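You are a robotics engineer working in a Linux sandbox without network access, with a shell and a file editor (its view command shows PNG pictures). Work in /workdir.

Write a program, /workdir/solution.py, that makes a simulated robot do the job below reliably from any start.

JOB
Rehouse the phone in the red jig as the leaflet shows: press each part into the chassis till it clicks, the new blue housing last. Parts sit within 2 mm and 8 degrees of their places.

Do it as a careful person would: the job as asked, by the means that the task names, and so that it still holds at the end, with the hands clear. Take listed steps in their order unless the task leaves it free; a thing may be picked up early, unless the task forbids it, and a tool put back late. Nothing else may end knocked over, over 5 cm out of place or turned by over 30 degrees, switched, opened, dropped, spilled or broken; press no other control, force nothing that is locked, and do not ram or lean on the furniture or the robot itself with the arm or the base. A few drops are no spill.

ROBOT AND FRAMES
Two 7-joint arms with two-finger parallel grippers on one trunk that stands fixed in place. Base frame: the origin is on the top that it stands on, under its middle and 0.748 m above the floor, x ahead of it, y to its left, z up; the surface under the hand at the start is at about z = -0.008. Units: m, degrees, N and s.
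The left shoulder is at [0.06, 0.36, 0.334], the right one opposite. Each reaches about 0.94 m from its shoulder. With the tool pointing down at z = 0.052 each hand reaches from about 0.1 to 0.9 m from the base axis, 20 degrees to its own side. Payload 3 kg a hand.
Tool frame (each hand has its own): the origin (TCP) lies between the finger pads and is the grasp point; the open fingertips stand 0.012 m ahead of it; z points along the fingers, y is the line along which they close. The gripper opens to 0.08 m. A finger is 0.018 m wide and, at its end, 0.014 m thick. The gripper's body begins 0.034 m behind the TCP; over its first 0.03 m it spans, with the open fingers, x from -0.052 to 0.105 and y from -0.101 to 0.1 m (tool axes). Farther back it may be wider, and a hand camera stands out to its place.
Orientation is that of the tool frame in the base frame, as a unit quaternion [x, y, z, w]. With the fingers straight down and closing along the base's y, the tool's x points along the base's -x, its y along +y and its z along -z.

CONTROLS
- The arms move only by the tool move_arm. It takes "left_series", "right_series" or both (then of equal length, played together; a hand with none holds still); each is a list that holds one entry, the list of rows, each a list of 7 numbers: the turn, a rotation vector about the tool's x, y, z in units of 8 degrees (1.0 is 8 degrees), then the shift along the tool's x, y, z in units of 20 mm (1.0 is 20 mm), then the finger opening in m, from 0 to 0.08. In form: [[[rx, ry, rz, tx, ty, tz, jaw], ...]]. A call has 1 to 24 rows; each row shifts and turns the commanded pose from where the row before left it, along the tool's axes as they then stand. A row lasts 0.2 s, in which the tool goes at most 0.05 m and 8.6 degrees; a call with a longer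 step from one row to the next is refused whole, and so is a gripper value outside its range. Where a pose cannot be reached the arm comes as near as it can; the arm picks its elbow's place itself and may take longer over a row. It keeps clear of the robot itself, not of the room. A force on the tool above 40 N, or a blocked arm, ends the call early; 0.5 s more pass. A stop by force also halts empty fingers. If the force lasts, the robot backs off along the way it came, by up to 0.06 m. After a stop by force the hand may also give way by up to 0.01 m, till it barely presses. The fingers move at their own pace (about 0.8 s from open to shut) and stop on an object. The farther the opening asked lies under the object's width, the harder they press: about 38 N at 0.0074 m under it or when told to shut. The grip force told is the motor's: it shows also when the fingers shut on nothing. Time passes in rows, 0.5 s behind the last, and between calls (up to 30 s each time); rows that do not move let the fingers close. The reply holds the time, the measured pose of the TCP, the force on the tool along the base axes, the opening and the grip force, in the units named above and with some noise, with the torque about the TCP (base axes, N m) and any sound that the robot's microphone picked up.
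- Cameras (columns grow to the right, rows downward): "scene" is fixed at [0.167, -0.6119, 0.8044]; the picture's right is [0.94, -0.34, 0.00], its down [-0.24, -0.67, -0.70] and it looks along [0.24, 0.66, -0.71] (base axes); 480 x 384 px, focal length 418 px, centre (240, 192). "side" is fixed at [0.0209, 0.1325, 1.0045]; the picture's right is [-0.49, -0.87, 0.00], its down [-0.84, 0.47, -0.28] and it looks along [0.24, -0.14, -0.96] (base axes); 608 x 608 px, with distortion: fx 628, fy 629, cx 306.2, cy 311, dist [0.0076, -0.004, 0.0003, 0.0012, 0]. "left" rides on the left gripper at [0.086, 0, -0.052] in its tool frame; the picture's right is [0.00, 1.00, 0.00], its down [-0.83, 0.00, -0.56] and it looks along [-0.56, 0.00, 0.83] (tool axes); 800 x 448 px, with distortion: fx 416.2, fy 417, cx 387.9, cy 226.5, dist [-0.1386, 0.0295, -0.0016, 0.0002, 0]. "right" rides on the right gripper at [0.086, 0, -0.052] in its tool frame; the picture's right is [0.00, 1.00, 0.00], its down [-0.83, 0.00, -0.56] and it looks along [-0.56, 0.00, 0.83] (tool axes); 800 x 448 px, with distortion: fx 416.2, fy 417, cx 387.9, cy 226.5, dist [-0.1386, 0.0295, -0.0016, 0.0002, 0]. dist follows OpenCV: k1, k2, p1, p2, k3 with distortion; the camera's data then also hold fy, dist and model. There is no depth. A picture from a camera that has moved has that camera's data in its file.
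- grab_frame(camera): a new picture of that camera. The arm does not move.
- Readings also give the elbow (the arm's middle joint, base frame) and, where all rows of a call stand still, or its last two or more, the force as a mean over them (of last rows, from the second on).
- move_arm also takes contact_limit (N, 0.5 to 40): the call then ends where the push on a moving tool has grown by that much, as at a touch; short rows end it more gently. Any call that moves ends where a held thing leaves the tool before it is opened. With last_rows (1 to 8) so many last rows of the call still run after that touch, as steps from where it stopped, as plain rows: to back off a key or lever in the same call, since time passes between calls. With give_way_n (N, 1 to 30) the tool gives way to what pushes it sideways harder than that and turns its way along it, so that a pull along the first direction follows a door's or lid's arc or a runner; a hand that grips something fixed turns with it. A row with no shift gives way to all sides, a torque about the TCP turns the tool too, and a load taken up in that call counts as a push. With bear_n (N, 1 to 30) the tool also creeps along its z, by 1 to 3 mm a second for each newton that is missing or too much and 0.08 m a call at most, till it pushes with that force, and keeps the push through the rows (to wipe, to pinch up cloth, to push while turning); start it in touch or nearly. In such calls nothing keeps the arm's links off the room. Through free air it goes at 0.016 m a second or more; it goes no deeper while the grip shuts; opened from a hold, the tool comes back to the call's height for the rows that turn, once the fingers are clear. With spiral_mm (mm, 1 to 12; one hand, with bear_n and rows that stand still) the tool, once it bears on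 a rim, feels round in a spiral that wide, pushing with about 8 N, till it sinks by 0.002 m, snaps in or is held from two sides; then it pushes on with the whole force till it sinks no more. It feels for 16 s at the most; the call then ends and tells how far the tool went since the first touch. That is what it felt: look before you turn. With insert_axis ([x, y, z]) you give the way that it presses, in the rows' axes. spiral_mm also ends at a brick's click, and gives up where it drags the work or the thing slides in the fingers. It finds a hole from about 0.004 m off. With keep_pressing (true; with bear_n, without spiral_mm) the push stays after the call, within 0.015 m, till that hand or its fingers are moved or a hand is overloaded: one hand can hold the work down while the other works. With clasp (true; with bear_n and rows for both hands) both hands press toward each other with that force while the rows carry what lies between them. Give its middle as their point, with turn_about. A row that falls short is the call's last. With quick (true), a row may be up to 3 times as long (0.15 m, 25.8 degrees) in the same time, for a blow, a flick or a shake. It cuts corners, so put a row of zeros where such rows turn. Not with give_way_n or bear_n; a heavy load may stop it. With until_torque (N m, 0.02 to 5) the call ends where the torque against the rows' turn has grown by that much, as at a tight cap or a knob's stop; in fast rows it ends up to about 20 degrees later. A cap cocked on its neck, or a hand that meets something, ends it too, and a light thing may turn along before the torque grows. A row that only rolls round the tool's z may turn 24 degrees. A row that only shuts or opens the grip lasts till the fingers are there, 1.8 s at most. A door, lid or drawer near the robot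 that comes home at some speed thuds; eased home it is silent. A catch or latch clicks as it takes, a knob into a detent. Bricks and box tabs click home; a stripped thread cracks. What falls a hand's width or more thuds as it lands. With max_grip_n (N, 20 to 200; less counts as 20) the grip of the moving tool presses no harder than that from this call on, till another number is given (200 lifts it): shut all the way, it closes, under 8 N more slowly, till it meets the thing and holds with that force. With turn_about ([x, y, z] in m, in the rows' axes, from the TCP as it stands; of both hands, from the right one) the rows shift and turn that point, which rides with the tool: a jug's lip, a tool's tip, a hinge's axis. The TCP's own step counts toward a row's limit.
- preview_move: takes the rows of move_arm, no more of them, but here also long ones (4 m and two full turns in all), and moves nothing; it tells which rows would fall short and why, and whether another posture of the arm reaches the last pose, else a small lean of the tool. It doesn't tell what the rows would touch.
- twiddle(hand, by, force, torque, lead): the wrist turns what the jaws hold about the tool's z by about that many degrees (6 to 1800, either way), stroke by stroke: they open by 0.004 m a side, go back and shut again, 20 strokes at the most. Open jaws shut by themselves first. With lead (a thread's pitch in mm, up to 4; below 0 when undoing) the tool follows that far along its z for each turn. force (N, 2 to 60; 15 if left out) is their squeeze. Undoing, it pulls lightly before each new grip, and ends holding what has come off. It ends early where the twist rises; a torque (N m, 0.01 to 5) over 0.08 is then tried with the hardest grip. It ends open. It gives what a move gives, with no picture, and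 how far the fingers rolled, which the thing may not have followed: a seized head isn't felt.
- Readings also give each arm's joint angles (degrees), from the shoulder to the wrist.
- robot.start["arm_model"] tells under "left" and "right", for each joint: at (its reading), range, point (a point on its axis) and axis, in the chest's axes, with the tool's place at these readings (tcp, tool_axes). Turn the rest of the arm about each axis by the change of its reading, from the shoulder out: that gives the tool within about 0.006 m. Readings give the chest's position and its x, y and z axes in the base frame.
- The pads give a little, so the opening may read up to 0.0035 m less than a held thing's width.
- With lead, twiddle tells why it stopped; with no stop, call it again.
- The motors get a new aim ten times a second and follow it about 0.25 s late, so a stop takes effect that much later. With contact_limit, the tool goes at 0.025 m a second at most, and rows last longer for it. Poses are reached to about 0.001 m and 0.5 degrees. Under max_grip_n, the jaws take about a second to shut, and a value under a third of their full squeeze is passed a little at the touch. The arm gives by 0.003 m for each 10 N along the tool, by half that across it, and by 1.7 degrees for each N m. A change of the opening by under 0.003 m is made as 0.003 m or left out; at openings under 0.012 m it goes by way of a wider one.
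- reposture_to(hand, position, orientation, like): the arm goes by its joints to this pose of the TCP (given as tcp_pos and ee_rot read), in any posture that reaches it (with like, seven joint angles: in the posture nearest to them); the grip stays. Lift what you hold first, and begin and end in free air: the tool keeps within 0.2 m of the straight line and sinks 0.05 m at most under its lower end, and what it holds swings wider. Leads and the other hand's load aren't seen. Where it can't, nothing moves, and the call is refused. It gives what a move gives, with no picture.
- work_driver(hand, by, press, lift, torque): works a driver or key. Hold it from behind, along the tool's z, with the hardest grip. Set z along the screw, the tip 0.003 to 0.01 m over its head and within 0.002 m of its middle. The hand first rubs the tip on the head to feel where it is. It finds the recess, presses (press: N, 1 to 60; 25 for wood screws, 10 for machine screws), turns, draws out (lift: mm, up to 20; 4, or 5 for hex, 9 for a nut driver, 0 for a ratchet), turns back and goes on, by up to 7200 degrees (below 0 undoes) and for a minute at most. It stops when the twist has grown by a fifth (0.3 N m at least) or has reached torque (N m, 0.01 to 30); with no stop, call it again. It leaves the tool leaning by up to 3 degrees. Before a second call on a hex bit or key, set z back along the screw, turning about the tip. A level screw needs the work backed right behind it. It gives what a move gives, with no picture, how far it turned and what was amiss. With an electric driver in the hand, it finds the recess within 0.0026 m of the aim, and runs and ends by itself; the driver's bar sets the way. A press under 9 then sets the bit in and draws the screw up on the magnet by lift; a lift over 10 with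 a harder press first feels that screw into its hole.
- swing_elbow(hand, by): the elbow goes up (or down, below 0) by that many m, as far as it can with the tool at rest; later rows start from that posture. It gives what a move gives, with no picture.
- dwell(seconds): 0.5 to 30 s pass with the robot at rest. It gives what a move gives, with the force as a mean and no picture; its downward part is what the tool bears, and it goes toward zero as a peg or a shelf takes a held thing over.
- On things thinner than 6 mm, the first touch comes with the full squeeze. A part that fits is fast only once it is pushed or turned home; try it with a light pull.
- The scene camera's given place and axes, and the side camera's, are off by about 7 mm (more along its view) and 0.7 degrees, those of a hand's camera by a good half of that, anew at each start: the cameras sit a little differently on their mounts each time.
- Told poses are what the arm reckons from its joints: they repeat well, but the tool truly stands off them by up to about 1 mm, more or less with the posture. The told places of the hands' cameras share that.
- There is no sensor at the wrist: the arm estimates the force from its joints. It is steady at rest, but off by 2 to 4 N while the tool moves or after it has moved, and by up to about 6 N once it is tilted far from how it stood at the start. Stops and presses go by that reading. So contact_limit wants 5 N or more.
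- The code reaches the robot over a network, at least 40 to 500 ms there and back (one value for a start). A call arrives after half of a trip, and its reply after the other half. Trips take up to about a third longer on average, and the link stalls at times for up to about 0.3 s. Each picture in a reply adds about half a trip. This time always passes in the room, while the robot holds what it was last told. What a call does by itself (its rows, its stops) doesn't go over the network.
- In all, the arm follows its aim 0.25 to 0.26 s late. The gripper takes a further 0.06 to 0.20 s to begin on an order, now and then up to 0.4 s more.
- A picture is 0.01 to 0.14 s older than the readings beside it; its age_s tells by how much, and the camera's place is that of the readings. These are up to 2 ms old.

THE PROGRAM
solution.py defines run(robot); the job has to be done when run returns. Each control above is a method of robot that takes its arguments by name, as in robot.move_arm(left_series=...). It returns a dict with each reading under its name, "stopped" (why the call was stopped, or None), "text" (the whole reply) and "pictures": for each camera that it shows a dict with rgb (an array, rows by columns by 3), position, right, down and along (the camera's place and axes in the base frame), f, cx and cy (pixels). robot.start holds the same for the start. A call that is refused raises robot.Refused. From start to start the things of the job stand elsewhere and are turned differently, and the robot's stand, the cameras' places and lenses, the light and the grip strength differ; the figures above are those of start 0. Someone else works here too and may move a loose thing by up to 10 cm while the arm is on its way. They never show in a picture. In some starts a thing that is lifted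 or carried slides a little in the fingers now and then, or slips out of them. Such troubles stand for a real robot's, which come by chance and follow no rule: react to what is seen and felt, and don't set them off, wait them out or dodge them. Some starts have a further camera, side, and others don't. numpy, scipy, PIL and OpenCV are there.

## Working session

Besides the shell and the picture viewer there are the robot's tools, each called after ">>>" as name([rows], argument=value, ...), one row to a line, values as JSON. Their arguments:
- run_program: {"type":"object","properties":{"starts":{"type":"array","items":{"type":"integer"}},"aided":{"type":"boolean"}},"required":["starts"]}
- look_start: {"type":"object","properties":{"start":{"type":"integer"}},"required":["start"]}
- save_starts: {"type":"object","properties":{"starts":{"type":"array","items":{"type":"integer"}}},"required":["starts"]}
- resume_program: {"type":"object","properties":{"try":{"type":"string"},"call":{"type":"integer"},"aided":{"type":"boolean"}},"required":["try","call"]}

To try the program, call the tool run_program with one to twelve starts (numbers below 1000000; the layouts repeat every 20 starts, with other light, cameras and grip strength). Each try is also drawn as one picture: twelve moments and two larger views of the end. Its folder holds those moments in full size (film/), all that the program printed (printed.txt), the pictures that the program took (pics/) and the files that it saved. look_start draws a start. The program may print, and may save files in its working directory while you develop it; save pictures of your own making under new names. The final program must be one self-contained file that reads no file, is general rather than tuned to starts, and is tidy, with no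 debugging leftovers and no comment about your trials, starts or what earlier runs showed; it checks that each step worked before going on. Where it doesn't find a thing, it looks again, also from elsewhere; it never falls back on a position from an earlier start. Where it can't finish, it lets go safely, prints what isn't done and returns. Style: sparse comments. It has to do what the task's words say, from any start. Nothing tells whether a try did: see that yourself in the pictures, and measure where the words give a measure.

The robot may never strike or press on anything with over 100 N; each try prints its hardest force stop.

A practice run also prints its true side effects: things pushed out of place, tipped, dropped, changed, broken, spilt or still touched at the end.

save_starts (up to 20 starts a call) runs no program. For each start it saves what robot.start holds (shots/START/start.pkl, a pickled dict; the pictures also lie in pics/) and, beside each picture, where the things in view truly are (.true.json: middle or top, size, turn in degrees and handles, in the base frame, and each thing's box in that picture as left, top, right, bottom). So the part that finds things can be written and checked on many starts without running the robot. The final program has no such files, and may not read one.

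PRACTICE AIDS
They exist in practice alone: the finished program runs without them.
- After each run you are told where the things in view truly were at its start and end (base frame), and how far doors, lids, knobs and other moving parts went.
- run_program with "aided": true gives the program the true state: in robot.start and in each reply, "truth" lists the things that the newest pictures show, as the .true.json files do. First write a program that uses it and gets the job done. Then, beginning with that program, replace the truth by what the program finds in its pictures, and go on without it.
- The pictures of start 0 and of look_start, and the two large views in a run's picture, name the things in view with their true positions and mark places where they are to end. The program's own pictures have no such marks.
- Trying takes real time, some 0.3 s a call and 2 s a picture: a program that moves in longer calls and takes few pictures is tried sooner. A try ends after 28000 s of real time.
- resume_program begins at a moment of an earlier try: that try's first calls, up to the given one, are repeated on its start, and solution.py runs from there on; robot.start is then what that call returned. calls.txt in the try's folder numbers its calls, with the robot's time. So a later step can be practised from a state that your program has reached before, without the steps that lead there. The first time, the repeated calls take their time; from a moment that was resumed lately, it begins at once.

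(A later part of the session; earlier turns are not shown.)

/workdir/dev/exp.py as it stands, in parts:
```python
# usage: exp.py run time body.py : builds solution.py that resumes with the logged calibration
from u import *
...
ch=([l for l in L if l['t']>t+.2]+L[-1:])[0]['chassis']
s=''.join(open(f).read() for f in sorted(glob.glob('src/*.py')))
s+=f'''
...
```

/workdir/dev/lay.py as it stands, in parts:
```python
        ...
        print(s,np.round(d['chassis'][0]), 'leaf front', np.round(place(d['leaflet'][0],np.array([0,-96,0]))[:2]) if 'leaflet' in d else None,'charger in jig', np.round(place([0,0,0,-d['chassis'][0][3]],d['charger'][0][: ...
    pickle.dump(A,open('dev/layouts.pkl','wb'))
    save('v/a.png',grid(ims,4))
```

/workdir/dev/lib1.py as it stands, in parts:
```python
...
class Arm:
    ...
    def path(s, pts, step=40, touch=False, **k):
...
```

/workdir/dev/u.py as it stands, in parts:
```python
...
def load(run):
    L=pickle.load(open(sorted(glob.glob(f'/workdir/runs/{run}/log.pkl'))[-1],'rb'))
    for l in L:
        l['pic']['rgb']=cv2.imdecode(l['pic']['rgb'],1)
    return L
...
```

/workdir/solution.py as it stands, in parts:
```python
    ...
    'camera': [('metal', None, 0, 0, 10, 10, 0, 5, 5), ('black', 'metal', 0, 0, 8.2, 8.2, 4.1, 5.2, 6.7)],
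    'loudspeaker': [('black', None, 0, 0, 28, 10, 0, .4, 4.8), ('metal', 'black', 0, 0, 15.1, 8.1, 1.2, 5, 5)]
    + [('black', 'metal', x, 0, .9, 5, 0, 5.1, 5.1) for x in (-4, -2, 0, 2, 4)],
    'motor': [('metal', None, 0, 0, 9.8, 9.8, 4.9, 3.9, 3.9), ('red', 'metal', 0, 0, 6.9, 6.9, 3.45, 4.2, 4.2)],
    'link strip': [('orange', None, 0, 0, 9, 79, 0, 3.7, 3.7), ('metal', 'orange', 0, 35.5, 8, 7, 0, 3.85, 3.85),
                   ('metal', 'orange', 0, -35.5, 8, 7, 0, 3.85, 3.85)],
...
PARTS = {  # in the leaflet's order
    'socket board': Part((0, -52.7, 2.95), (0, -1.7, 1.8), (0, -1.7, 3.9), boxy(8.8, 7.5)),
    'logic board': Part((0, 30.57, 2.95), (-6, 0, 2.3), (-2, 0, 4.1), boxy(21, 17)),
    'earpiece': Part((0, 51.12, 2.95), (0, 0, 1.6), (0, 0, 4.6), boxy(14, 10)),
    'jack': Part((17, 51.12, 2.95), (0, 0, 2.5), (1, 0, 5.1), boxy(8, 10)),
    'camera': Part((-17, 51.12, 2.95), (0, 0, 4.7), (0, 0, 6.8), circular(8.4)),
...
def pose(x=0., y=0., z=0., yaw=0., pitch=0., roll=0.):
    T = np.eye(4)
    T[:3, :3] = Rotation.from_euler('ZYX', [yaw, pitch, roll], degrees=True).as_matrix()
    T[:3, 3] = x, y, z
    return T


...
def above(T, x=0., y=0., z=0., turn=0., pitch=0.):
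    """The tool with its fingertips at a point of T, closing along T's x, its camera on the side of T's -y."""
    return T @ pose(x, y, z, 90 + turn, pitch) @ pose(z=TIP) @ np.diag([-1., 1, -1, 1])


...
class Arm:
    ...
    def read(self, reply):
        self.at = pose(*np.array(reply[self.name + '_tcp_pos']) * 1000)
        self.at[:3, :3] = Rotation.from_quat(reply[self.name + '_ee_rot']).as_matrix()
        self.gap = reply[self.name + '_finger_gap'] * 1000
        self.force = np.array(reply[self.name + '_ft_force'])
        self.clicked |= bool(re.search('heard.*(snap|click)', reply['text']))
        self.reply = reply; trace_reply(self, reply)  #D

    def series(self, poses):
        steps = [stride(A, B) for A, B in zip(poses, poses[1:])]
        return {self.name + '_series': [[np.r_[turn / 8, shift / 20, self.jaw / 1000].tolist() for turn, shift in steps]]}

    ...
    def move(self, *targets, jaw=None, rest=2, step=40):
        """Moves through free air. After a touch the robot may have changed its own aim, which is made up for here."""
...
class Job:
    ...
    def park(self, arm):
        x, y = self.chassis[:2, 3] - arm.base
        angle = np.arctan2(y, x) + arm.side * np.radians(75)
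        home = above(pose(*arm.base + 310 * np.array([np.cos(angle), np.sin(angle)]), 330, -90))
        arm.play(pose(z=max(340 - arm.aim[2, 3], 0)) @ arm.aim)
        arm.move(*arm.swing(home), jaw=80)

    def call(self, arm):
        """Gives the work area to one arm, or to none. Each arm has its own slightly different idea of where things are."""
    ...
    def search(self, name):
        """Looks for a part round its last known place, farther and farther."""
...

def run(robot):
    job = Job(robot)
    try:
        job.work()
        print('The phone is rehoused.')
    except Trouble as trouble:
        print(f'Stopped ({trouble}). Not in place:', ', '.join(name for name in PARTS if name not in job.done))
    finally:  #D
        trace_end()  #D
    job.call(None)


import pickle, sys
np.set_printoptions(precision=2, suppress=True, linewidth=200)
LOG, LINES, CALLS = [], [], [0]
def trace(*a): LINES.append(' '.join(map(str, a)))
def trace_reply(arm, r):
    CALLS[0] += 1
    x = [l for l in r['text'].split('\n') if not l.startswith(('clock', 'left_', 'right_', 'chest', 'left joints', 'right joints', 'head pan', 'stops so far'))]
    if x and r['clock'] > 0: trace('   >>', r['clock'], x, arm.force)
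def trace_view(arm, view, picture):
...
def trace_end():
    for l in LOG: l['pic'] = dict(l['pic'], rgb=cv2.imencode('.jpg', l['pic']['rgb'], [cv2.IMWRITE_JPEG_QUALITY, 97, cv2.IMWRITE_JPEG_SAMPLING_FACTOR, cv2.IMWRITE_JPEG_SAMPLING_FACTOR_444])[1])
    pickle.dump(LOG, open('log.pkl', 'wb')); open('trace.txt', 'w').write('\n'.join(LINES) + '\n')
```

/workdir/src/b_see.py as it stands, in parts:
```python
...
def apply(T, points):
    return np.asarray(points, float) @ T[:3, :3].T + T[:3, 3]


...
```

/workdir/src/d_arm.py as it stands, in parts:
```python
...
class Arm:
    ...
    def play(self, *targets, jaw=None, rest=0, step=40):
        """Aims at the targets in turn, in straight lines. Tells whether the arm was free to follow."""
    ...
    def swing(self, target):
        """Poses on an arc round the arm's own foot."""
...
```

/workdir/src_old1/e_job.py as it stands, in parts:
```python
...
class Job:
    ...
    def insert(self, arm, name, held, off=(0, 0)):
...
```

```bash
cd /workdir && for r in 20 23 25 26; do grep -m2 view runs/023_start$r/trace.txt | sed -E 's/ +/ /g' | tr '\n' ' '; echo; done; grep -E "==|view|choose|reach|press|inspect|chassis|held" runs/023_start22/trace.txt | sed -E 's/ +/ /g' | cut -c1-330 | head -62;  grep -m5 preview runs/023_start24/trace.txt | cut -c1-400
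```

```text
 view 0.66 [ 1.06 -0.73 -0. 2.04] [0.87]  view 0.54 [ 0.29 -0.34 0. -12.75] [0.29] 
 view 0.45 [ 0.13 1.4 -0. -2.16] [0.57]  view 0.55 [ 0.48 -2.15 0. -7.54] [0.38] 
 view 0.51 [ 4. -11.42 0. 1.85] [0.29]  view 0.48 [ 3.61 -10.11 0. -1.58] [0.24] 
 view 0.5 [ 0.63 -0.86 -0. 1.77] [0.92]  view 0.45 [ 0.49 0.07 0. -8.44] [0.46] 
== socket board 44.0
 choose right 0 0.5
 view 0.34 [-0.9 1.07 0. 4.59] [0.22]
 preview right hand would fall short: row 2, 3 (row 2: the arm would meet the robot's body; short by 0.017 m and 0.0 degrees; another posture of the arm reaches the last pose)
 noreach right 0 0.0
 preview right hand would fall short: row 2, 3, 4 (row 2: the arm would meet the other arm; short by 0.054 m and 23.0 degrees; another posture of the arm reaches the last pose)
 noreach right -90 2.6
 choose right 90 2.6
 view 0.54 [-1.09 1.46 0. -2.19] [0.76]
 view 0.6 [-2.37 -0.07 0. 0.86] [0.51]
 chassis [-0.22 -0.1 0.05 0.03] [0.75]
 held [-0.07 -0.17 0.08] [-0.12] [0.68]
 chassis [ 0.16 -0.13 0.06 -0.04] [0.95]
 inspect [ 0.25 -0.17 0. -0.09] [0.68]
 press 0.9/13.6 True
== logic board 122.4
 choose right 0 0.1
 view 0.56 [ 0.38 -1.51 -0. 1.79] [0.96]
 view 0.58 [-0.06 0.32 -0. 0.07] [0.98]
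 chassis [-0.45 0.48 0.05 0.15] [0.7]
 held [ 0.47 -0.31 -0.37] [-0.33] [0.83]
 chassis [-0.08 -0.26 0.05 0.03] [0.84]
 inspect [0.02 0.02 0. 0.22] [0.98]
 press 1.4/10.5 1.3/12.3 0.3/4.7 True
== earpiece 160.1
 choose right 0 0.0
 view 0.41 [ 0.54 -0.6 0. -2.51] [0.9]
 view 0.71 [-0.3 -0.31 -0. 0.26] [1.]
 chassis [-0.6 0.43 0.05 -0.02] [0.85]
 held [-0.23 0.1 0.13] [0.53] [1.]
 chassis [-0.29 0.01 0.02 -0.34] [0.91]
 inspect [-0.26 -0.13 0. 1.11] [0.71]
 press 1.3/3.6 True
== jack 195.9
 preview right hand would fall short: row 2, 3 (row 2: the arm would meet the robot's body; short by 0.015 m and 1.0 degrees; another posture of the arm reaches the last pose)
 noreach right 0 0.2
 preview right hand would fall short: row 2, 3 (row 2: the arm would meet the other arm; short by 0.025 m and 9.0 degrees; another posture of the arm reaches the last pose)
 noreach right -90 2.4
 choose right 90 2.8
 view 0.29 [ 6.44 -32.76 0. -19.15] [0.05]
 preview right hand would fall short: row 2, 3, 4 (row 2: the arm would meet the robot's body; short by 0.045 m and 85.0 degrees; another posture of the arm reaches the last pose)
 noreach right 0 2.2
 choose right 90 2.6
 view 0.9 [-0.43 2.67 0. -0.94] [0.87]
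 >> 217.3 ["right hand out of reach, approached as far as the arm can: row 2 (row 2: the arm would meet the robot's body; short by 0.009 m and 0.0 degrees)"] [ 0.5 -0.5 3.9]
 preview right hand would fall short: row 2, 3, 4 (row 2: the arm would meet the robot's body; short by 0.045 m and 85.0 degrees; another posture of the arm reaches the last pose)
 noreach right 0 2.2
 choose right 90 2.6
 view 0.84 [-0.44 2.53 0. -0.63] [1.]
 >> 228.8 ["right hand out of reach, approached as far as the arm can: row 2 (row 2: the arm would meet the robot's body; short by 0.008 m and 0.0 degrees)"] [-1.3 1.3 3. ]
 preview right hand would fall short: row 2, 3, 4 (row 2: the arm would meet the robot's body; short by 0.045 m and 85.0 degrees; another posture of the arm reaches the last pose)
 noreach right 0 2.2
 choose right 90 2.6
 view 0.84 [-0.58 2.61 0. -0.47] [1.]
 view 0.87 [-2.66 -0.16 0. 0.66] [0.74]
 >> 250.1 ["right hand out of reach, approached as far as the arm can: row 1 (row 1: the arm would meet the robot's body; short by 0.004 m and 6.0 degrees)"] [-1.4 0. 3.1]
 choose right 0 2.2
 view 0.91 [0.06 0.27 0. 1.12] [0.95]
 view 0.82 [0.09 0.06 0. 0.85] [0.99]
 chassis [-0.25 0.67 0.04 0.33] [0.94]
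 held [0.21 0.16 0.21] [0.31] [0.97]
 chassis [-0.34 0.13 0.03 0.33] [0.93]
  preview right hand would fall short: row 2, 3, 4 (row 2: the arm would meet the other arm; short by 0.04 m and 27.0 degrees; another posture of the arm reaches the last pose)
  preview right hand would fall short: row 2, 3, 4 (row 2: the arm would meet the other arm; short by 0.04 m and 27.0 degrees; another posture of the arm reaches the last pose)
  preview right hand would fall short: row 2, 3 (row 2: the arm would meet the other arm; short by 0.04 m and 14.0 degrees; another posture of the arm reaches the last pose)
  preview right hand would fall short: row 2, 3, 4 (row 2: the arm would meet the robot's body; short by 0.096 m and 36.0 degrees; another posture of the arm reaches the last pose)
  preview left hand would fall short: row 2, 3, 4 (row 2: joint 4 at its end (1 is at the shoulder); short by 0.128 m and 88.0 degrees; another posture of the arm reaches the last pose)
```

View /workdir/runs/023_start22/film.png

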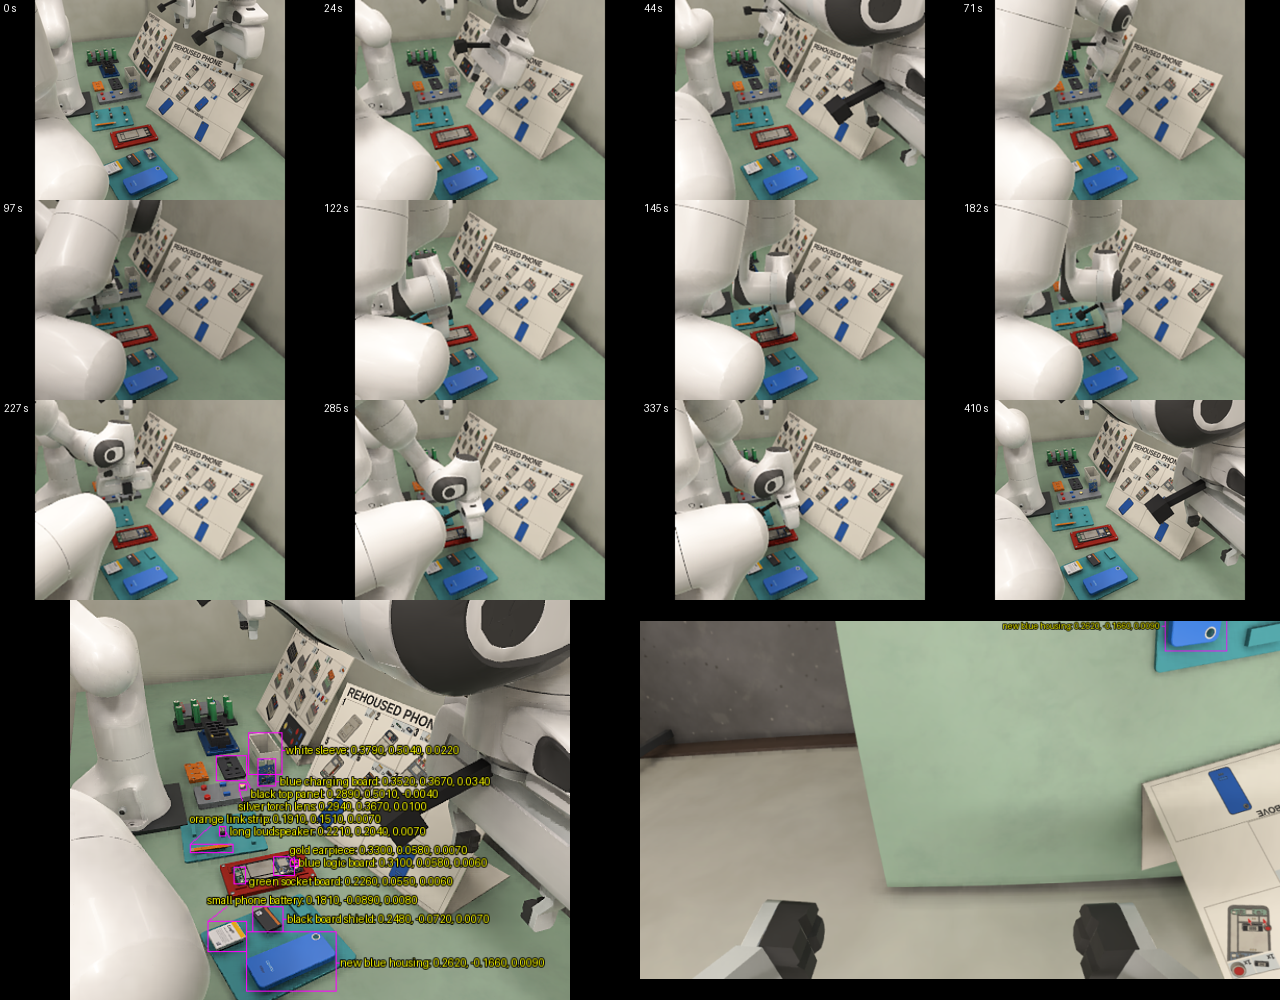

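```bash
cd /workdir && cat > dev/exp0.py <<'EOF'
# usage: exp0.py layout z_jig body.py : builds solution.py for a whole try with known places
import sys,glob,pickle,numpy as np
d=pickle.load(open('dev/layouts.pkl','rb'))[int(sys.argv[1])]; z=float(sys.argv[2])
N={'socket board':'socket','logic board':'logic','loudspeaker':'speaker','link strip':'strip'}
names=['socket board','logic board','earpiece','jack','camera','motor','loudspeaker','link strip','battery','shield','housing']
P={n:[float(v) for v in (*d[N.get(n,n)][0][:2],z+3.7,d[N.get(n,n)][0][3])] for n in names}
C={4:[222,18,z,-92],19:[306,-401,z,-86],2:[279,56,z,-88]}[int(sys.argv[1])]
s=''.join(open(f).read() for f in sorted(glob.glob('src/*.py')))
s+=f'''

def run(robot):
    job = Job(robot); job.chassis = pose(*{C}); job.places = {{n: pose(*p) for n, p in {P}.items()}}
    try: body(job, *job.arms[::-1])
    finally: trace_end()
def J(arm): return np.array(arm.reply[arm.name + '_joint angles']).round().astype(int).tolist(), (np.array(arm.reply[arm.name + '_elbow']) * 1000).round().astype(int).tolist()
def repost(arm, T, like):
    try: arm.read(arm.robot.reposture_to(hand=arm.name, position=(T[:3, 3] / 1000).tolist(), orientation=Rotation.from_matrix(T[:3, :3]).as_quat().tolist(), like=[float(v) for v in like]))
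    except arm.robot.Refused as e: trace('T refused', str(e)[:200]); return False
    arm.aim = T; return True
def pv(arm, *targets):
    try: t = arm.robot.preview_move(**arm.series([arm.aim, *targets]))['text']
    except arm.robot.Refused as e: return 'REF'
    if 'every row' in t: return 'ok'
    m = re.search(r'short: row ([\\d, ]+) \\(row \\d+: (.*?); short by ([\\d.]+) m and ([\\d.]+)', t)
    if not m: return t[:200]
    why = 'B' if 'body' in m[2] else 'O' if 'other arm' in m[2] else 'j' + ''.join(re.findall(r'\\d', m[2].split('(')[0])) if 'joint' in m[2] else 'S' if 'itself' in m[2] else m[2]
    return '%s%s:%d%s' % (m[1].replace(', ', ''), why, float(m[3]) * 1000, '' if 'another posture' in t else '!')
'''+open(sys.argv[3]).read()
open('solution.py','w').write(s)
EOF
cat > /tmp/b2.py <<'EOF'
def body(self, L, R):
    for a in self.arms: self.park(a)
    for arm, names in (R, ['socket board', 'camera', 'motor', 'loudspeaker', 'link strip']), (L, ['logic board', 'battery', 'shield', 'housing']):
        self.call(arm); s = arm.side
        T = above(self.chassis, z=200); arm.move(T)
        a = np.degrees(np.arctan2(*(T[:2, 3] - arm.base)[::-1]))
        for like in None, [a, -10, 0, 150, 0, 40, a], [a + s * 50, 10, -s * 50, 150, 0, 40, a], [a + s * 70, 35, -s * 70, 150, s * 40, 50, a]:
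            if like and not repost(arm, T, like): continue
            trace('T', arm.name, like and np.round(like), *J(arm))
            for n in names:
                out = []
                for turn in 0, 90, -90, 180:
                    g = above(self.places[n], *PARTS[n].grip, turn)
                    out.append('%d=%s' % (turn, pv(arm, above(self.chassis, z=100, turn=turn / 2 if turn != 180 else -s * 90), pose(z=60) @ g, g)))
                trace('T   ', n[:7], *out)
EOF
python3 dev/exp0.py 4 8.6 /tmp/b2.py
```

```text
(no output)
```

>>> run_program(starts=[24], aided=true)

```text
start 24: the program ran to its end; ended at 40 s after 144 calls; force stops 0; side effects: none; picture: runs/024_start24/film.png
truly, at the start (base frame, m): blue logic board middle [0.212, -0.148, 0.014], turned -101.0 degrees; green socket board middle [0.065, 0.215, 0.014], turned -101.0 degrees; square camera middle [0.178, 0.215, 0.016], turned -103.0 degrees; gold earpiece middle [0.167, 0.166, 0.014], turned -105.0 degrees; white headphone jack middle [0.156, 0.117, 0.015], turned -100.0 degrees; round vibration motor middle [0.124, 0.227, 0.014], turned -102.0 degrees; long loudspeaker middle [0.113, 0.178, 0.015], turned -104.0 degrees; orange link strip middle [0.074, 0.132, 0.014], turned -106.0 degrees; black board shield middle [0.153, -0.14, 0.014], turned -96.0 degrees; small phone battery middle [0.084, -0.13, 0.015], turned -98.0 degrees; new blue housing middle [0.132, -0.232, 0.016], turned -100.0 degrees; phone leaflet middle [0.509, -0.019, 0.132], turned -86.0 degrees; blue charging board middle [0.317, 0.323, 0.041], turned -92.0 degrees; white sleeve middle [0.355, 0.457, 0.029], turned -92.0 degrees; silver torch lens middle [0.259, 0.327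, 0.017], turned -92.0 degrees; stripped phone chassis middle [0.222, 0.018, 0.012], turned -92.0 degrees
truly, at the end (base frame, m): blue logic board middle [0.212, -0.148, 0.014], turned -101.0 degrees; green socket board middle [0.065, 0.215, 0.014], turned -101.0 degrees; square camera middle [0.178, 0.215, 0.016], turned -103.0 degrees; gold earpiece middle [0.167, 0.166, 0.014], turned -105.0 degrees; white headphone jack middle [0.156, 0.117, 0.015], turned -100.0 degrees; round vibration motor middle [0.124, 0.227, 0.014], turned -102.0 degrees; long loudspeaker middle [0.113, 0.178, 0.015], turned -104.0 degrees; orange link strip middle [0.074, 0.132, 0.014], turned -106.0 degrees; black board shield middle [0.153, -0.14, 0.014], turned -96.0 degrees; small phone battery middle [0.084, -0.13, 0.015], turned -98.0 degrees; new blue housing middle [0.132, -0.232, 0.016], turned -100.0 degrees; stripped phone chassis middle [0.222, 0.018, 0.012], turned -92.0 degrees; small parts mat middle [0.113, 0.178, 0.006], turned -103.0 degrees; large parts mat middle [0.138, -0.186, 0.009], turned -98.0 degrees; phone leaflet middle [0.509, -0.019, 0.132], turned -86.0 degrees; blue port bung middle [0.219, 0.306, 0.017], turned -92.0 degrees
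```

```bash
cd /workdir && grep -E "^T|>>" $(ls -d runs/*/ | tail -1)trace.txt | sed -E 's/ +/ /g'| cut -c1-200 | head -60
```

```text
T right None [24, -18, 44, 151, 19, 44, 55] [-2, -324, 653]
T socket 0=23B:67! 90=23O:53! -90=23B:144! 180=23O:53!
T camera 0=ok 90=ok -90=23B:86 180=ok
T motor 0=23B:38! 90=23O:26! -90=23B:107! 180=23O:25!
T loudspe 0=23B:3! 90=ok -90=23B:92! 180=23B:4!
T link st 0=23B:9 90=ok -90=23B:107 180=ok
T right [ 67. -10. 0. 150. 0. 40. 67.] [64, -14, 3, 152, 1, 41, 68] [59, -352, 661]
T socket 0=23B:67! 90=23O:52! -90=23B:140! 180=23O:52!
T camera 0=ok 90=ok -90=23B:83 180=ok
T motor 0=23B:38! 90=23O:26! -90=23B:107! 180=23O:26!
T loudspe 0=23B:5! 90=ok -90=23B:92! 180=23B:4!
T link st 0=23B:9 90=ok -90=23B:107 180=ok
T right [ 17. 10. 50. 150. 0. 40. 67.] [43, -15, 25, 152, 9, 42, 62] [30, -340, 659]
T socket 0=23B:67! 90=23O:52! -90=23B:143! 180=23O:52!
T camera 0=ok 90=ok -90=23B:83 180=ok
T motor 0=23B:38! 90=23O:26! -90=23B:107! 180=23O:26!
T loudspe 0=23B:5! 90=ok -90=23B:92! 180=23B:4!
T link st 0=23B:16 90=ok -90=23B:106 180=ok
T right [ -3. 35. 70. 150. -40. 50. 67.] [43, -15, 25, 152, 9, 42, 62] [30, -340, 659]
T socket 0=23B:67! 90=23O:52! -90=23B:146! 180=23O:51!
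T camera 0=ok 90=ok -90=23B:83 180=ok
T motor 0=23B:38! 90=23O:26! -90=23B:107! 180=23O:26!
T loudspe 0=23B:5! 90=ok -90=23B:92! 180=23B:4!
T link st 0=23B:16 90=ok -90=23B:109 180=ok
T left None [24, -26, 44, 157, 25, 45, 44] [-40, 342, 644]
T logic b 0=ok 90=ok -90=ok 180=ok
T battery 0=ok 90=23B:81 -90=ok 180=ok
T shield 0=ok 90=23B:31 -90=ok 180=ok
T housing 0=23B:59! 90=23B:73! -90=23B:13! 180=23B:45!
T refused it found no way there; nothing moved
T left [-15. 10. -50. 150. 0. 40. -65.] [14, -30, 54, 156, 33, 48, 38] [-71, 324, 631]
T logic b 0=ok 90=ok -90=ok 180=ok
T battery 0=ok 90=23B:92 -90=ok 180=ok
T shield 0=ok 90=23B:31 -90=ok 180=ok
T housing 0=23B:59! 90=23B:78! -90=23B:13! 180=23B:45!
T left [ 5. 35. -70. 150. 40. 50. -65.] [26, -25, 41, 157, 22, 45, 46] [-31, 345, 647]
T logic b 0=ok 90=ok -90=ok 180=ok
T battery 0=ok 90=23B:81 -90=ok 180=ok
T shield 0=ok 90=23B:35 -90=ok 180=ok
T housing 0=23B:59! 90=23B:74! -90=23B:13! 180=23B:45!
```

```bash
cd /workdir && cat > /tmp/t.py <<'EOF'
import pickle, numpy as np
L=pickle.load(open('dev/layouts.pkl','rb'))
def d(p,off,turn,c):
    a=np.radians(p[3]); x=np.array([np.cos(a),np.sin(a)]); y=np.array([-x[1],x[0]]); g=p[:2]+off*y; a+=np.radians(turn); x=np.array([np.cos(a),np.sin(a)])
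    t=np.clip((np.array(c)-g)@x,-100,100); return np.linalg.norm(g+t*x-c)
for s,D in L.items():
    out=[]
    for n in ['socket','earpiece','jack','camera','motor','speaker','strip','logic','battery','shield','housing']:
        if n in D:
            m=min(d(D[n][0],0,0,(60,360)),d(D[n][0],0,0,(60,-360)),d(D[n][0],0,0,(0,0))+55)
            if m<135: out.append('%s %d'%(n,m)+(' off45: %d'%d(D[n][0],45,0,(60,-360)) if n=='housing' else ''))
    print(s,*out)
EOF
python3 /tmp/t.py; cat > /tmp/b2.py <<'EOF'
def body(self, L, R):
    for a in self.arms: self.park(a)
    arm = R
    T = above(self.chassis, z=250); arm.move(*arm.swing(above(self.chassis, 0, 50, z=320)))
    a = np.degrees(np.arctan2(*(T[:2, 3] - arm.base)[::-1]))
    for like in None, [a, 0, 0, 140, 150, -20, -150], [a, 0, 0, 140, -150, -20, -150], [a + 60, 30, -60, 150, 100, 20, -100], [a - 60, 30, 60, 150, -100, 20, 100], [a + 90, 60, -90, 150, 100, 50, -100], [a - 90, 60, 90, 150, -100, 50, 100]:
        if like and not repost(arm, T, like): continue
        trace('T', arm.name, like and np.round(like), *J(arm))
        out = []
        for n in PARTS:
            g = above(self.places[n], *PARTS[n].grip); s = above(self.chassis @ pose(*PARTS[n].seat), *PARTS[n].grip)
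            out.append('%s=%s' % (n[:4], pv(arm, above(self.chassis, z=100), pose(z=90) @ g, g, s)))
        trace('T   ', *out)
        arm.play(above(self.chassis, z=100)); trace('T  low', *J(arm)); arm.play(T)
EOF
python3 dev/exp0.py 19 5 /tmp/b2.py
```

```text
0
1
2 socket 110
3
4 socket 52 motor 91 speaker 114 strip 113 battery 131 housing 62 off45: 101
5
6 battery 113
7
8
9
10
11
12
13 socket 77 motor 107 housing 134 off45: 177
14 housing 59 off45: 73
15
16
17
18 housing 122 off45: 165
19 socket 114 strip 128
```

>>> run_program(starts=[19], aided=true)

```text
start 19: the program ran to its end; ended at 54 s after 63 calls; force stops 0; side effects: none; picture: runs/025_start19/film.png
truly, at the start (base frame, m): blue logic board middle [0.301, -0.561, 0.009], turned -106.0 degrees; green socket board middle [0.164, -0.221, 0.009], turned -88.0 degrees; square camera middle [0.274, -0.196, 0.011], turned -90.0 degrees; gold earpiece middle [0.274, -0.246, 0.009], turned -92.0 degrees; white headphone jack middle [0.275, -0.296, 0.01], turned -87.0 degrees; round vibration motor middle [0.219, -0.196, 0.009], turned -89.0 degrees; long loudspeaker middle [0.219, -0.246, 0.01], turned -91.0 degrees; orange link strip middle [0.192, -0.3, 0.009], turned -93.0 degrees; black board shield middle [0.243, -0.548, 0.009], turned -101.0 degrees; small phone battery middle [0.176, -0.532, 0.01], turned -103.0 degrees; new blue housing middle [0.214, -0.637, 0.011], turned -105.0 degrees; power bank leaflet middle [0.543, 0.234, 0.127], turned -86.0 degrees; large parts mat middle [0.224, -0.593, 0.004], turned -103.0 degrees; blue charging board middle [0.366, -0.087, 0.036], turned -86.0 degrees; white sleeve middle [0.387, 0.05, 0.024], turned -86.0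 degrees; silver torch lens middle [0.308, -0.09, 0.012], turned -86.0 degrees
truly, at the end (base frame, m): blue logic board middle [0.301, -0.561, 0.009], turned -106.0 degrees; green socket board middle [0.164, -0.221, 0.009], turned -88.0 degrees; square camera middle [0.274, -0.196, 0.011], turned -90.0 degrees; gold earpiece middle [0.274, -0.246, 0.009], turned -92.0 degrees; white headphone jack middle [0.275, -0.296, 0.01], turned -87.0 degrees; round vibration motor middle [0.219, -0.196, 0.009], turned -89.0 degrees; long loudspeaker middle [0.219, -0.246, 0.01], turned -91.0 degrees; orange link strip middle [0.192, -0.3, 0.009], turned -93.0 degrees; black board shield middle [0.243, -0.548, 0.009], turned -101.0 degrees; small phone battery middle [0.176, -0.532, 0.01], turned -103.0 degrees; new blue housing middle [0.214, -0.637, 0.011], turned -105.0 degrees; stripped phone chassis middle [0.306, -0.401, 0.007], turned -86.0 degrees; green cell middle [0.334, 0.395, 0.035], turned 55.0 degrees; green cell middle [0.338, 0.346, 0.035], turned -117.0 degrees; phone leaflet middle [0.533, -0.522, 0.127], turned -83.0 degrees; green cell middle [0.286, 0.391, 0.035], turned 8.0 degrees
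```

```bash
cd /workdir && grep -E "^T|>>" $(ls -d runs/*/ | tail -1)trace.txt | sed -E 's/ +/ /g'| cut -c1-240 | head -60
```

```text
T right None [-52, -60, 38, 157, 32, 79, -42] [-49, -139, 549]
T sock=1234B:65! logi=12B:65 earp=1234B:65 jack=1234B:65 came=1234B:65 moto=1234B:65! loud=1234B:65 link=1234B:65 batt=1234B:65 shie=1234B:65 hous=1234B:65
 >> 18.7 ["right hand out of reach, approached as far as the arm can: row 5 (row 5: the arm would meet the robot's body; short by 0.028 m and 0.0 degrees)"] [-0.1 -0.6 1.2]
T low [-57, -65, 65, 174, 63, 68, -55] [-24, -91, 499]
 >> 19.8 ["right hand out of reach, approached as far as the arm can: row 1 (row 1: the arm would meet the robot's body; short by 0.027 m and 0.0 degrees)"] [ 0.9 0.6 -0.7]
T refused it found no way there; nothing moved
T right [ -9. 0. 0. 140. -150. -20. -150.] [-1, -57, -10, 174, -9, 63, -6] [-161, -371, 575]
T sock=1234B:95! logi=1234B:95 earp=1234B:95 jack=1234B:95 came=1234B:95 moto=1234B:95! loud=1234B:95 link=1234B:95 batt=1234B:95 shie=1234B:95 hous=1234B:95
 >> 29.4 ["right hand out of reach, approached as far as the arm can: row 2 (row 2: the arm would meet the robot's body; short by 0.02 m and 0.0 degrees)"] [ 1.7 -0.3 0.9]
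T low [40, -80, -62, 174, -62, 83, 31] [-125, -613, 425]
T refused it found no way there; nothing moved
T right [ -69. 30. 60. 150. -100. 20. 100.] [-138, 81, 129, 169, -50, 88, 30] [-124, -610, 436]
T sock=1234B:109! logi=1234B:109 earp=1234B:109 jack=1234B:109 came=1234B:109 moto=1234B:109! loud=1234B:109 link=1234B:109 batt=1234B:109 shie=1234B:109 hous=1234B:109
 >> 44.7 ["right hand out of reach, approached as far as the arm can: row 2 (row 2: the arm would meet the robot's body; short by 0.033 m and 0.0 degrees)"] [-0.1 -0.1 1.2]
T low [-140, 79, 122, 173, -57, 83, 30] [-127, -607, 437]
T refused it found no way there; nothing moved
T right [ -99. 60. 90. 150. -100. 50. 100.] [-138, 82, 129, 169, -50, 89, 30] [-122, -613, 430]
T sock=1234B:110! logi=1234B:110 earp=1234B:110 jack=1234B:110 came=1234B:110 moto=1234B:110! loud=1234B:110 link=1234B:110 batt=1234B:110 shie=1234B:110 hous=1234B:110
 >> 52.9 ["right hand out of reach, approached as far as the arm can: row 2 (row 2: the arm would meet the robot's body; short by 0.035 m and 0.0 degrees)"] [0.6 1.1 2.1]
T low [-139, 80, 122, 173, -58, 84, 30] [-125, -611, 432]
```

```bash
cd /workdir && cat > dev/kin.py <<'EOF'
from u import *
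exec(open('/workdir/src/d_arm.py').read())
from scipy.optimize import least_squares
S=pickle.load(open('/workdir/shots/19/start.pkl','rb'))
def mk(side):
    M={k:np.array(v,float) for k,v in S['arm_model'][side].items()}
    def fk(q,all=False):
        T=pose(z=334); P=[]
        for p,a,d in zip(M['point']*1000,M['axis'],np.radians(q-M['at'])):
            P.append(apply(T,p)); X=np.eye(4); X[:3,:3]=cv2.Rodrigues(a*d)[0]; X[:3,3]=p-X[:3,:3]@p; T=T@X
        E=np.eye(4); E[:3,:3]=M['tool_axes'].T; E[:3,3]=M['tcp']*1000
        return (T@E,np.array(P)) if all else T@E
    def ik(T,seed,w=.002):
        lo,hi=M['range'].T
        f=lambda q:np.r_[((fk(q)-T)[:3]*[100,100,100,1]).ravel(),w*(q-seed)]
        r=least_squares(f,np.clip(seed,lo+4,hi-4),bounds=(lo+3,hi-3),max_nfev=40)
        return r.x,np.linalg.norm(r.fun[:12])
    return M,fk,ik
if __name__=='__main__':
    M,fk,ik=mk('right'); print(S['arm_model']['left']['range'], S['arm_model']['left']['axis'][0])
    rng=np.random.default_rng(0)
    for name,T in ('jig250',above(pose(306,-401,5,-86),z=200)),('jig',above(pose(306,-401,5,-86),z=10)),('strip',above(pose(192,-300,5,-93),z=10)),('housing',above(pose(214,-637,5,-105),z=10)):
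        out=[]
        for i in range(60):
            q,e=ik(T,rng.uniform(*M['range'].T)*[.5,.5,.5,1,1,1,1])
            if e<1 and abs(q[4])>70 and all(abs(q-o).max()>35 for o in out): out.append(q)
        print(name)
        for q in sorted(out,key=lambda q:q[4]): P=fk(q,True)[1]; print('  ',q.round().astype(int),'elbow',P[3].round(),'wrist',P[4].round())
EOF
python3 dev/kin.py
```

```text
[[-164.0, 164.0], [-99.0, 99.0], [-164.0, 164.0], [6.0, 174.0], [-164.0, 164.0], [-33.0, 179.0], [-209.0, 119.0]] [0.0, 0.0, -1.0]
jig250
jig
   [  55  -73 -113  170 -110   70   41] elbow [ -57. -659.  394.] wrist [ 244. -464.  234.]
   [  83  -30 -122  167  -99   26   54] elbow [ 107. -563.  585.] wrist [ 259. -475.  234.]
   [-19  15 -10 164 -98  -3  65] elbow [ 209. -426.  617.] wrist [ 275. -483.  234.]
   [-69  18  36 166 -96  11  58] elbow [ 163. -495.  613.] wrist [ 265. -479.  234.]
   [-156  -23  131  167  -82  -17   55] elbow [ 242. -348.  605.] wrist [ 261. -477.  234.]
   [ 134  -24 -129  167   83  -19  -84] elbow [ 230. -442.  601.] wrist [ 290. -314.  234.]
   [ 14  15  -3 165  97   1 -89] elbow [ 217. -325.  618.] wrist [ 299. -313.  234.]
   [ 60  21 -45 167  97  15 -84] elbow [ 194. -243.  608.] wrist [ 290. -314.  234.]
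   [-84 -54 113 169 104  50 -74] elbow [105. -79. 495.] wrist [ 276. -318.  234.]
   [ -13   21   11  151  156  -10 -163] elbow [ 247. -387.  600.] wrist [ 388. -369.  234.]
strip
   [  -4   14    9  170 -149    4 -203] elbow [ 214. -358.  622.] wrist [ 271. -338.  234.]
   [ 59  13 -12 171 145   5 -96] elbow [ 154. -239.  623.] wrist [ 205. -213.  234.]
housing
   [ -45   28  -25  140 -141  -18   91] elbow [ 187. -535.  579.] wrist [ 192. -722.  234.]
   [  29  -48 -115  158  -93   43   14] elbow [-129. -550.  520.] wrist [ 126. -636.  234.]
   [-145   40   61  158  -90   34   15] elbow [ -89. -552.  552.] wrist [ 126. -636.  234.]
   [ -14   20  -30  160   73   10 -100] elbow [ 219. -441.  608.] wrist [ 251. -557.  234.]
   [  21   38  -60  158   89   32 -106] elbow [ 297. -344.  559.] wrist [ 260. -562.  234.]
   [  43   77  -70  159  104   71 -102] elbow [ 343. -203.  375.] wrist [ 254. -558.  234.]
   [ -98   34   49  147  109  -27 -150] elbow [  89. -589.  565.] wrist [ 299. -614.  234.]
   [  85  -32 -134  146  113  -24 -154] elbow [ 101. -582.  570.] wrist [ 300. -620.  234.]
```

```bash
cd /workdir && cat > /tmp/t.py <<'EOF'
import sys; sys.path.insert(0,'dev')
from kin import *
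M,fk,ik=mk('right')
for z in 100,150,200:
  T=above(pose(306,-401,5,-86),z=z)
  for seed in [0,10,0,160,100,0,-90],[0,10,0,150,140,-10,-140],[-20,10,0,160,-100,0,90]:
    q,e=ik(T,np.array(seed,float)); P=fk(q,True)[1]; print(z,q.round(1).tolist(),round(e,1),P[3].round(),P[4].round())
EOF
python3 /tmp/t.py
```

```text
100 [101.9, -13.6, -101.8, 154.3, 148.6, -26.3, -155.5] 0.0 [ 158. -432.  637.] [ 383. -359.  324.]
100 [-66.9, 8.7, 63.4, 152.7, 161.0, -24.6, -170.3] 0.0 [ 161. -409.  641.] [ 391. -380.  324.]
100 [63.9, 19.1, -85.5, 156.2, -137.6, -29.0, 116.0] 0.0 [ 182. -298.  630.] [ 350. -477.  324.]
150 [52.4, -11.0, -54.9, 154.5, 161.0, -30.0, -169.9] 8.9 [ 105. -412.  653.] [ 379. -377.  374.]
150 [52.4, -11.0, -54.9, 154.5, 161.0, -30.0, -169.9] 8.9 [ 105. -412.  653.] [ 379. -377.  374.]
150 [-81.4, -18.5, 57.0, 159.8, -141.5, -30.0, 116.0] 18.7 [ 120. -293.  648.] [ 326. -478.  370.]
200 [21.8, -19.9, -23.0, 158.2, 161.0, -30.0, -169.1] 33.1 [  38. -403.  657.] [ 349. -371.  419.]
200 [21.8, -19.9, -23.0, 158.2, 161.0, -30.0, -169.1] 33.1 [  38. -403.  657.] [ 349. -371.  419.]
200 [-53.9, -23.5, 27.0, 162.4, -145.1, -30.0, 116.0] 42.0 [  56. -291.  653.] [ 301. -477.  410.]
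```

```bash
cd /workdir && cat > /tmp/b2.py <<'EOF'
def body(self, L, R):
    for a in self.arms: self.park(a)
    def scan(arm, names, turns, off=0):
        s = arm.side
        for n in names:
            for turn in turns:
                out = []
                for pitch in -18, -12, 0, 12, 24, 36:
                    g = above(self.places[n] @ pose(y=off), *PARTS[n].grip, turn, pitch)
                    out.append('%d=%s' % (pitch, pv(arm, above(self.chassis, z=100, turn=turn / 2), g @ pose(z=-90), g @ pose(z=-30), g)))
                trace('T   ', n[:7], turn, off, *out)
    trace('T L', *J(L), 'R', *J(R))
    self.call(R); scan(R, ['socket board', 'motor'], [0, 90, 180]); scan(R, ['link strip', 'loudspeaker'], [0])
    L.move(*L.swing(above(pose(60, 690, 330, 0)))); trace('T L', *J(L))
    scan(R, ['socket board', 'motor'], [90])
    self.park(L); self.call(L)
    scan(L, ['housing'], [0, 20, -180, -160], 45)
EOF
python3 dev/exp0.py 4 8.6 /tmp/b2.py
```

```text
(no output)
```

>>> run_program(starts=[24], aided=true)

```text
start 24: the program ran to its end; ended at 33 s after 95 calls; force stops 0; side effects: none; picture: runs/026_start24/film.png
truly, at the start (base frame, m): blue logic board middle [0.212, -0.148, 0.014], turned -101.0 degrees; green socket board middle [0.065, 0.215, 0.014], turned -101.0 degrees; square camera middle [0.178, 0.215, 0.016], turned -103.0 degrees; gold earpiece middle [0.167, 0.166, 0.014], turned -105.0 degrees; white headphone jack middle [0.156, 0.117, 0.015], turned -100.0 degrees; round vibration motor middle [0.124, 0.227, 0.014], turned -102.0 degrees; long loudspeaker middle [0.113, 0.178, 0.015], turned -104.0 degrees; orange link strip middle [0.074, 0.132, 0.014], turned -106.0 degrees; black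 board shield middle [0.153, -0.14, 0.014], turned -96.0 degrees; small phone battery middle [0.084, -0.13, 0.015], turned -98.0 degrees; new blue housing middle [0.132, -0.232, 0.016], turned -100.0 degrees; phone leaflet middle [0.509, -0.019, 0.132], turned -86.0 degrees; blue charging board middle [0.317, 0.323, 0.041], turned -92.0 degrees; white sleeve middle [0.355, 0.457, 0.029], turned -92.0 degrees; silver torch lens middle [0.259, 0.327, 0.017], turned -92.0 degrees; stripped phone chassis middle [0.222, 0.018, 0.012], turned -92.0 degrees
truly, at the end (base frame, m): blue logic board middle [0.212, -0.148, 0.014], turned -101.0 degrees; green socket board middle [0.065, 0.215, 0.014], turned -101.0 degrees; square camera middle [0.178, 0.215, 0.016], turned -103.0 degrees; gold earpiece middle [0.167, 0.166, 0.014], turned -105.0 degrees; white headphone jack middle [0.156, 0.117, 0.015], turned -100.0 degrees; round vibration motor middle [0.124, 0.227, 0.014], turned -102.0 degrees; long loudspeaker middle [0.113, 0.178, 0.015], turned -104.0 degrees; orange link strip middle [0.074, 0.132, 0.014], turned -106.0 degrees; black board shield middle [0.153, -0.14, 0.014], turned -96.0 degrees; small phone battery middle [0.084, -0.13, 0.015], turned -98.0 degrees; new blue housing middle [0.132, -0.232, 0.016], turned -100.0 degrees; stripped phone chassis middle [0.222, 0.018, 0.012], turned -92.0 degrees; phone leaflet middle [0.509, -0.019, 0.132], turned -86.0 degrees; small parts mat middle [0.113, 0.178, 0.006], turned -103.0 degrees; large parts mat middle [0.138, -0.186, 0.009], turned -98.0 degrees; blue charging board middle [0.317, 0.323, 0.041], turned -92.0 degrees
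```

```bash
cd /workdir && grep -E "^T|>>" $(ls -d runs/*/ | tail -1)trace.txt | sed -E 's/ +/ /g'| cut -c1-240 | head -60
```

```text
T L [-3, -45, -7, 157, -5, 68, -6] [-107, 362, 615] R [1, -46, -8, 157, -6, 68, -3] [-108, -374, 614]
T socket 0 0 -18=234O:90! -12=234O:80! 0=234B:55! 12=234B:37! 24=234B:20! 36=34B:47!
T socket 90 0 -18=ok -12=ok 0=234O:53! 12=234O:91! 24=234O:110! 36=234O:119!
T socket 180 0 -18=234B:21! -12=234B:28! 0=234O:53! 12=234O:90! 24=234O:122! 36=234O:152!
T motor 0 0 -18=234O:85! -12=234O:70! 0=234O:29! 12=34B:47! 24=4B:14! 36=ok
T motor 90 0 -18=ok -12=ok 0=234O:29! 12=234O:53! 24=234B:80! 36=234O:109!
T motor 180 0 -18=34B:6! -12=34B:51! 0=234O:29! 12=234O:75! 24=234O:112! 36=234O:139!
T link st 0 0 -18=234B:83! -12=234B:61 0=34B:52 12=ok 24=ok 36=ok
T loudspe 0 0 -18=234O:45! -12=234O:34! 0=34B:52! 12=ok 24=ok 36=ok
T L [-54, -47, -31, 153, -24, 71, 21] [-82, 235, 600]
T socket 90 0 -18=ok -12=ok 0=234O:36! 12=234O:99! 24=234O:132! 36=234O:158!
T motor 90 0 -18=ok -12=ok 0=234O:43! 12=234O:87! 24=234O:115! 36=234O:137!
T housing 0 45 -18=234O:54! -12=234O:45! 0=234B:15! 12=4B:32! 24=ok 36=ok
T housing 20 45 -18=234O:71! -12=234O:52! 0=34B:46! 12=34B:14! 24=ok 36=ok
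T housing -180 45 -18=4B:4! -12=34B:9! 0=234B:10! 12=234O:41! 24=234O:68! 36=234O:67!
T housing -160 45 -18=ok -12=ok 0=ok 12=234O:56! 24=234O:100! 36=234O:130!
```

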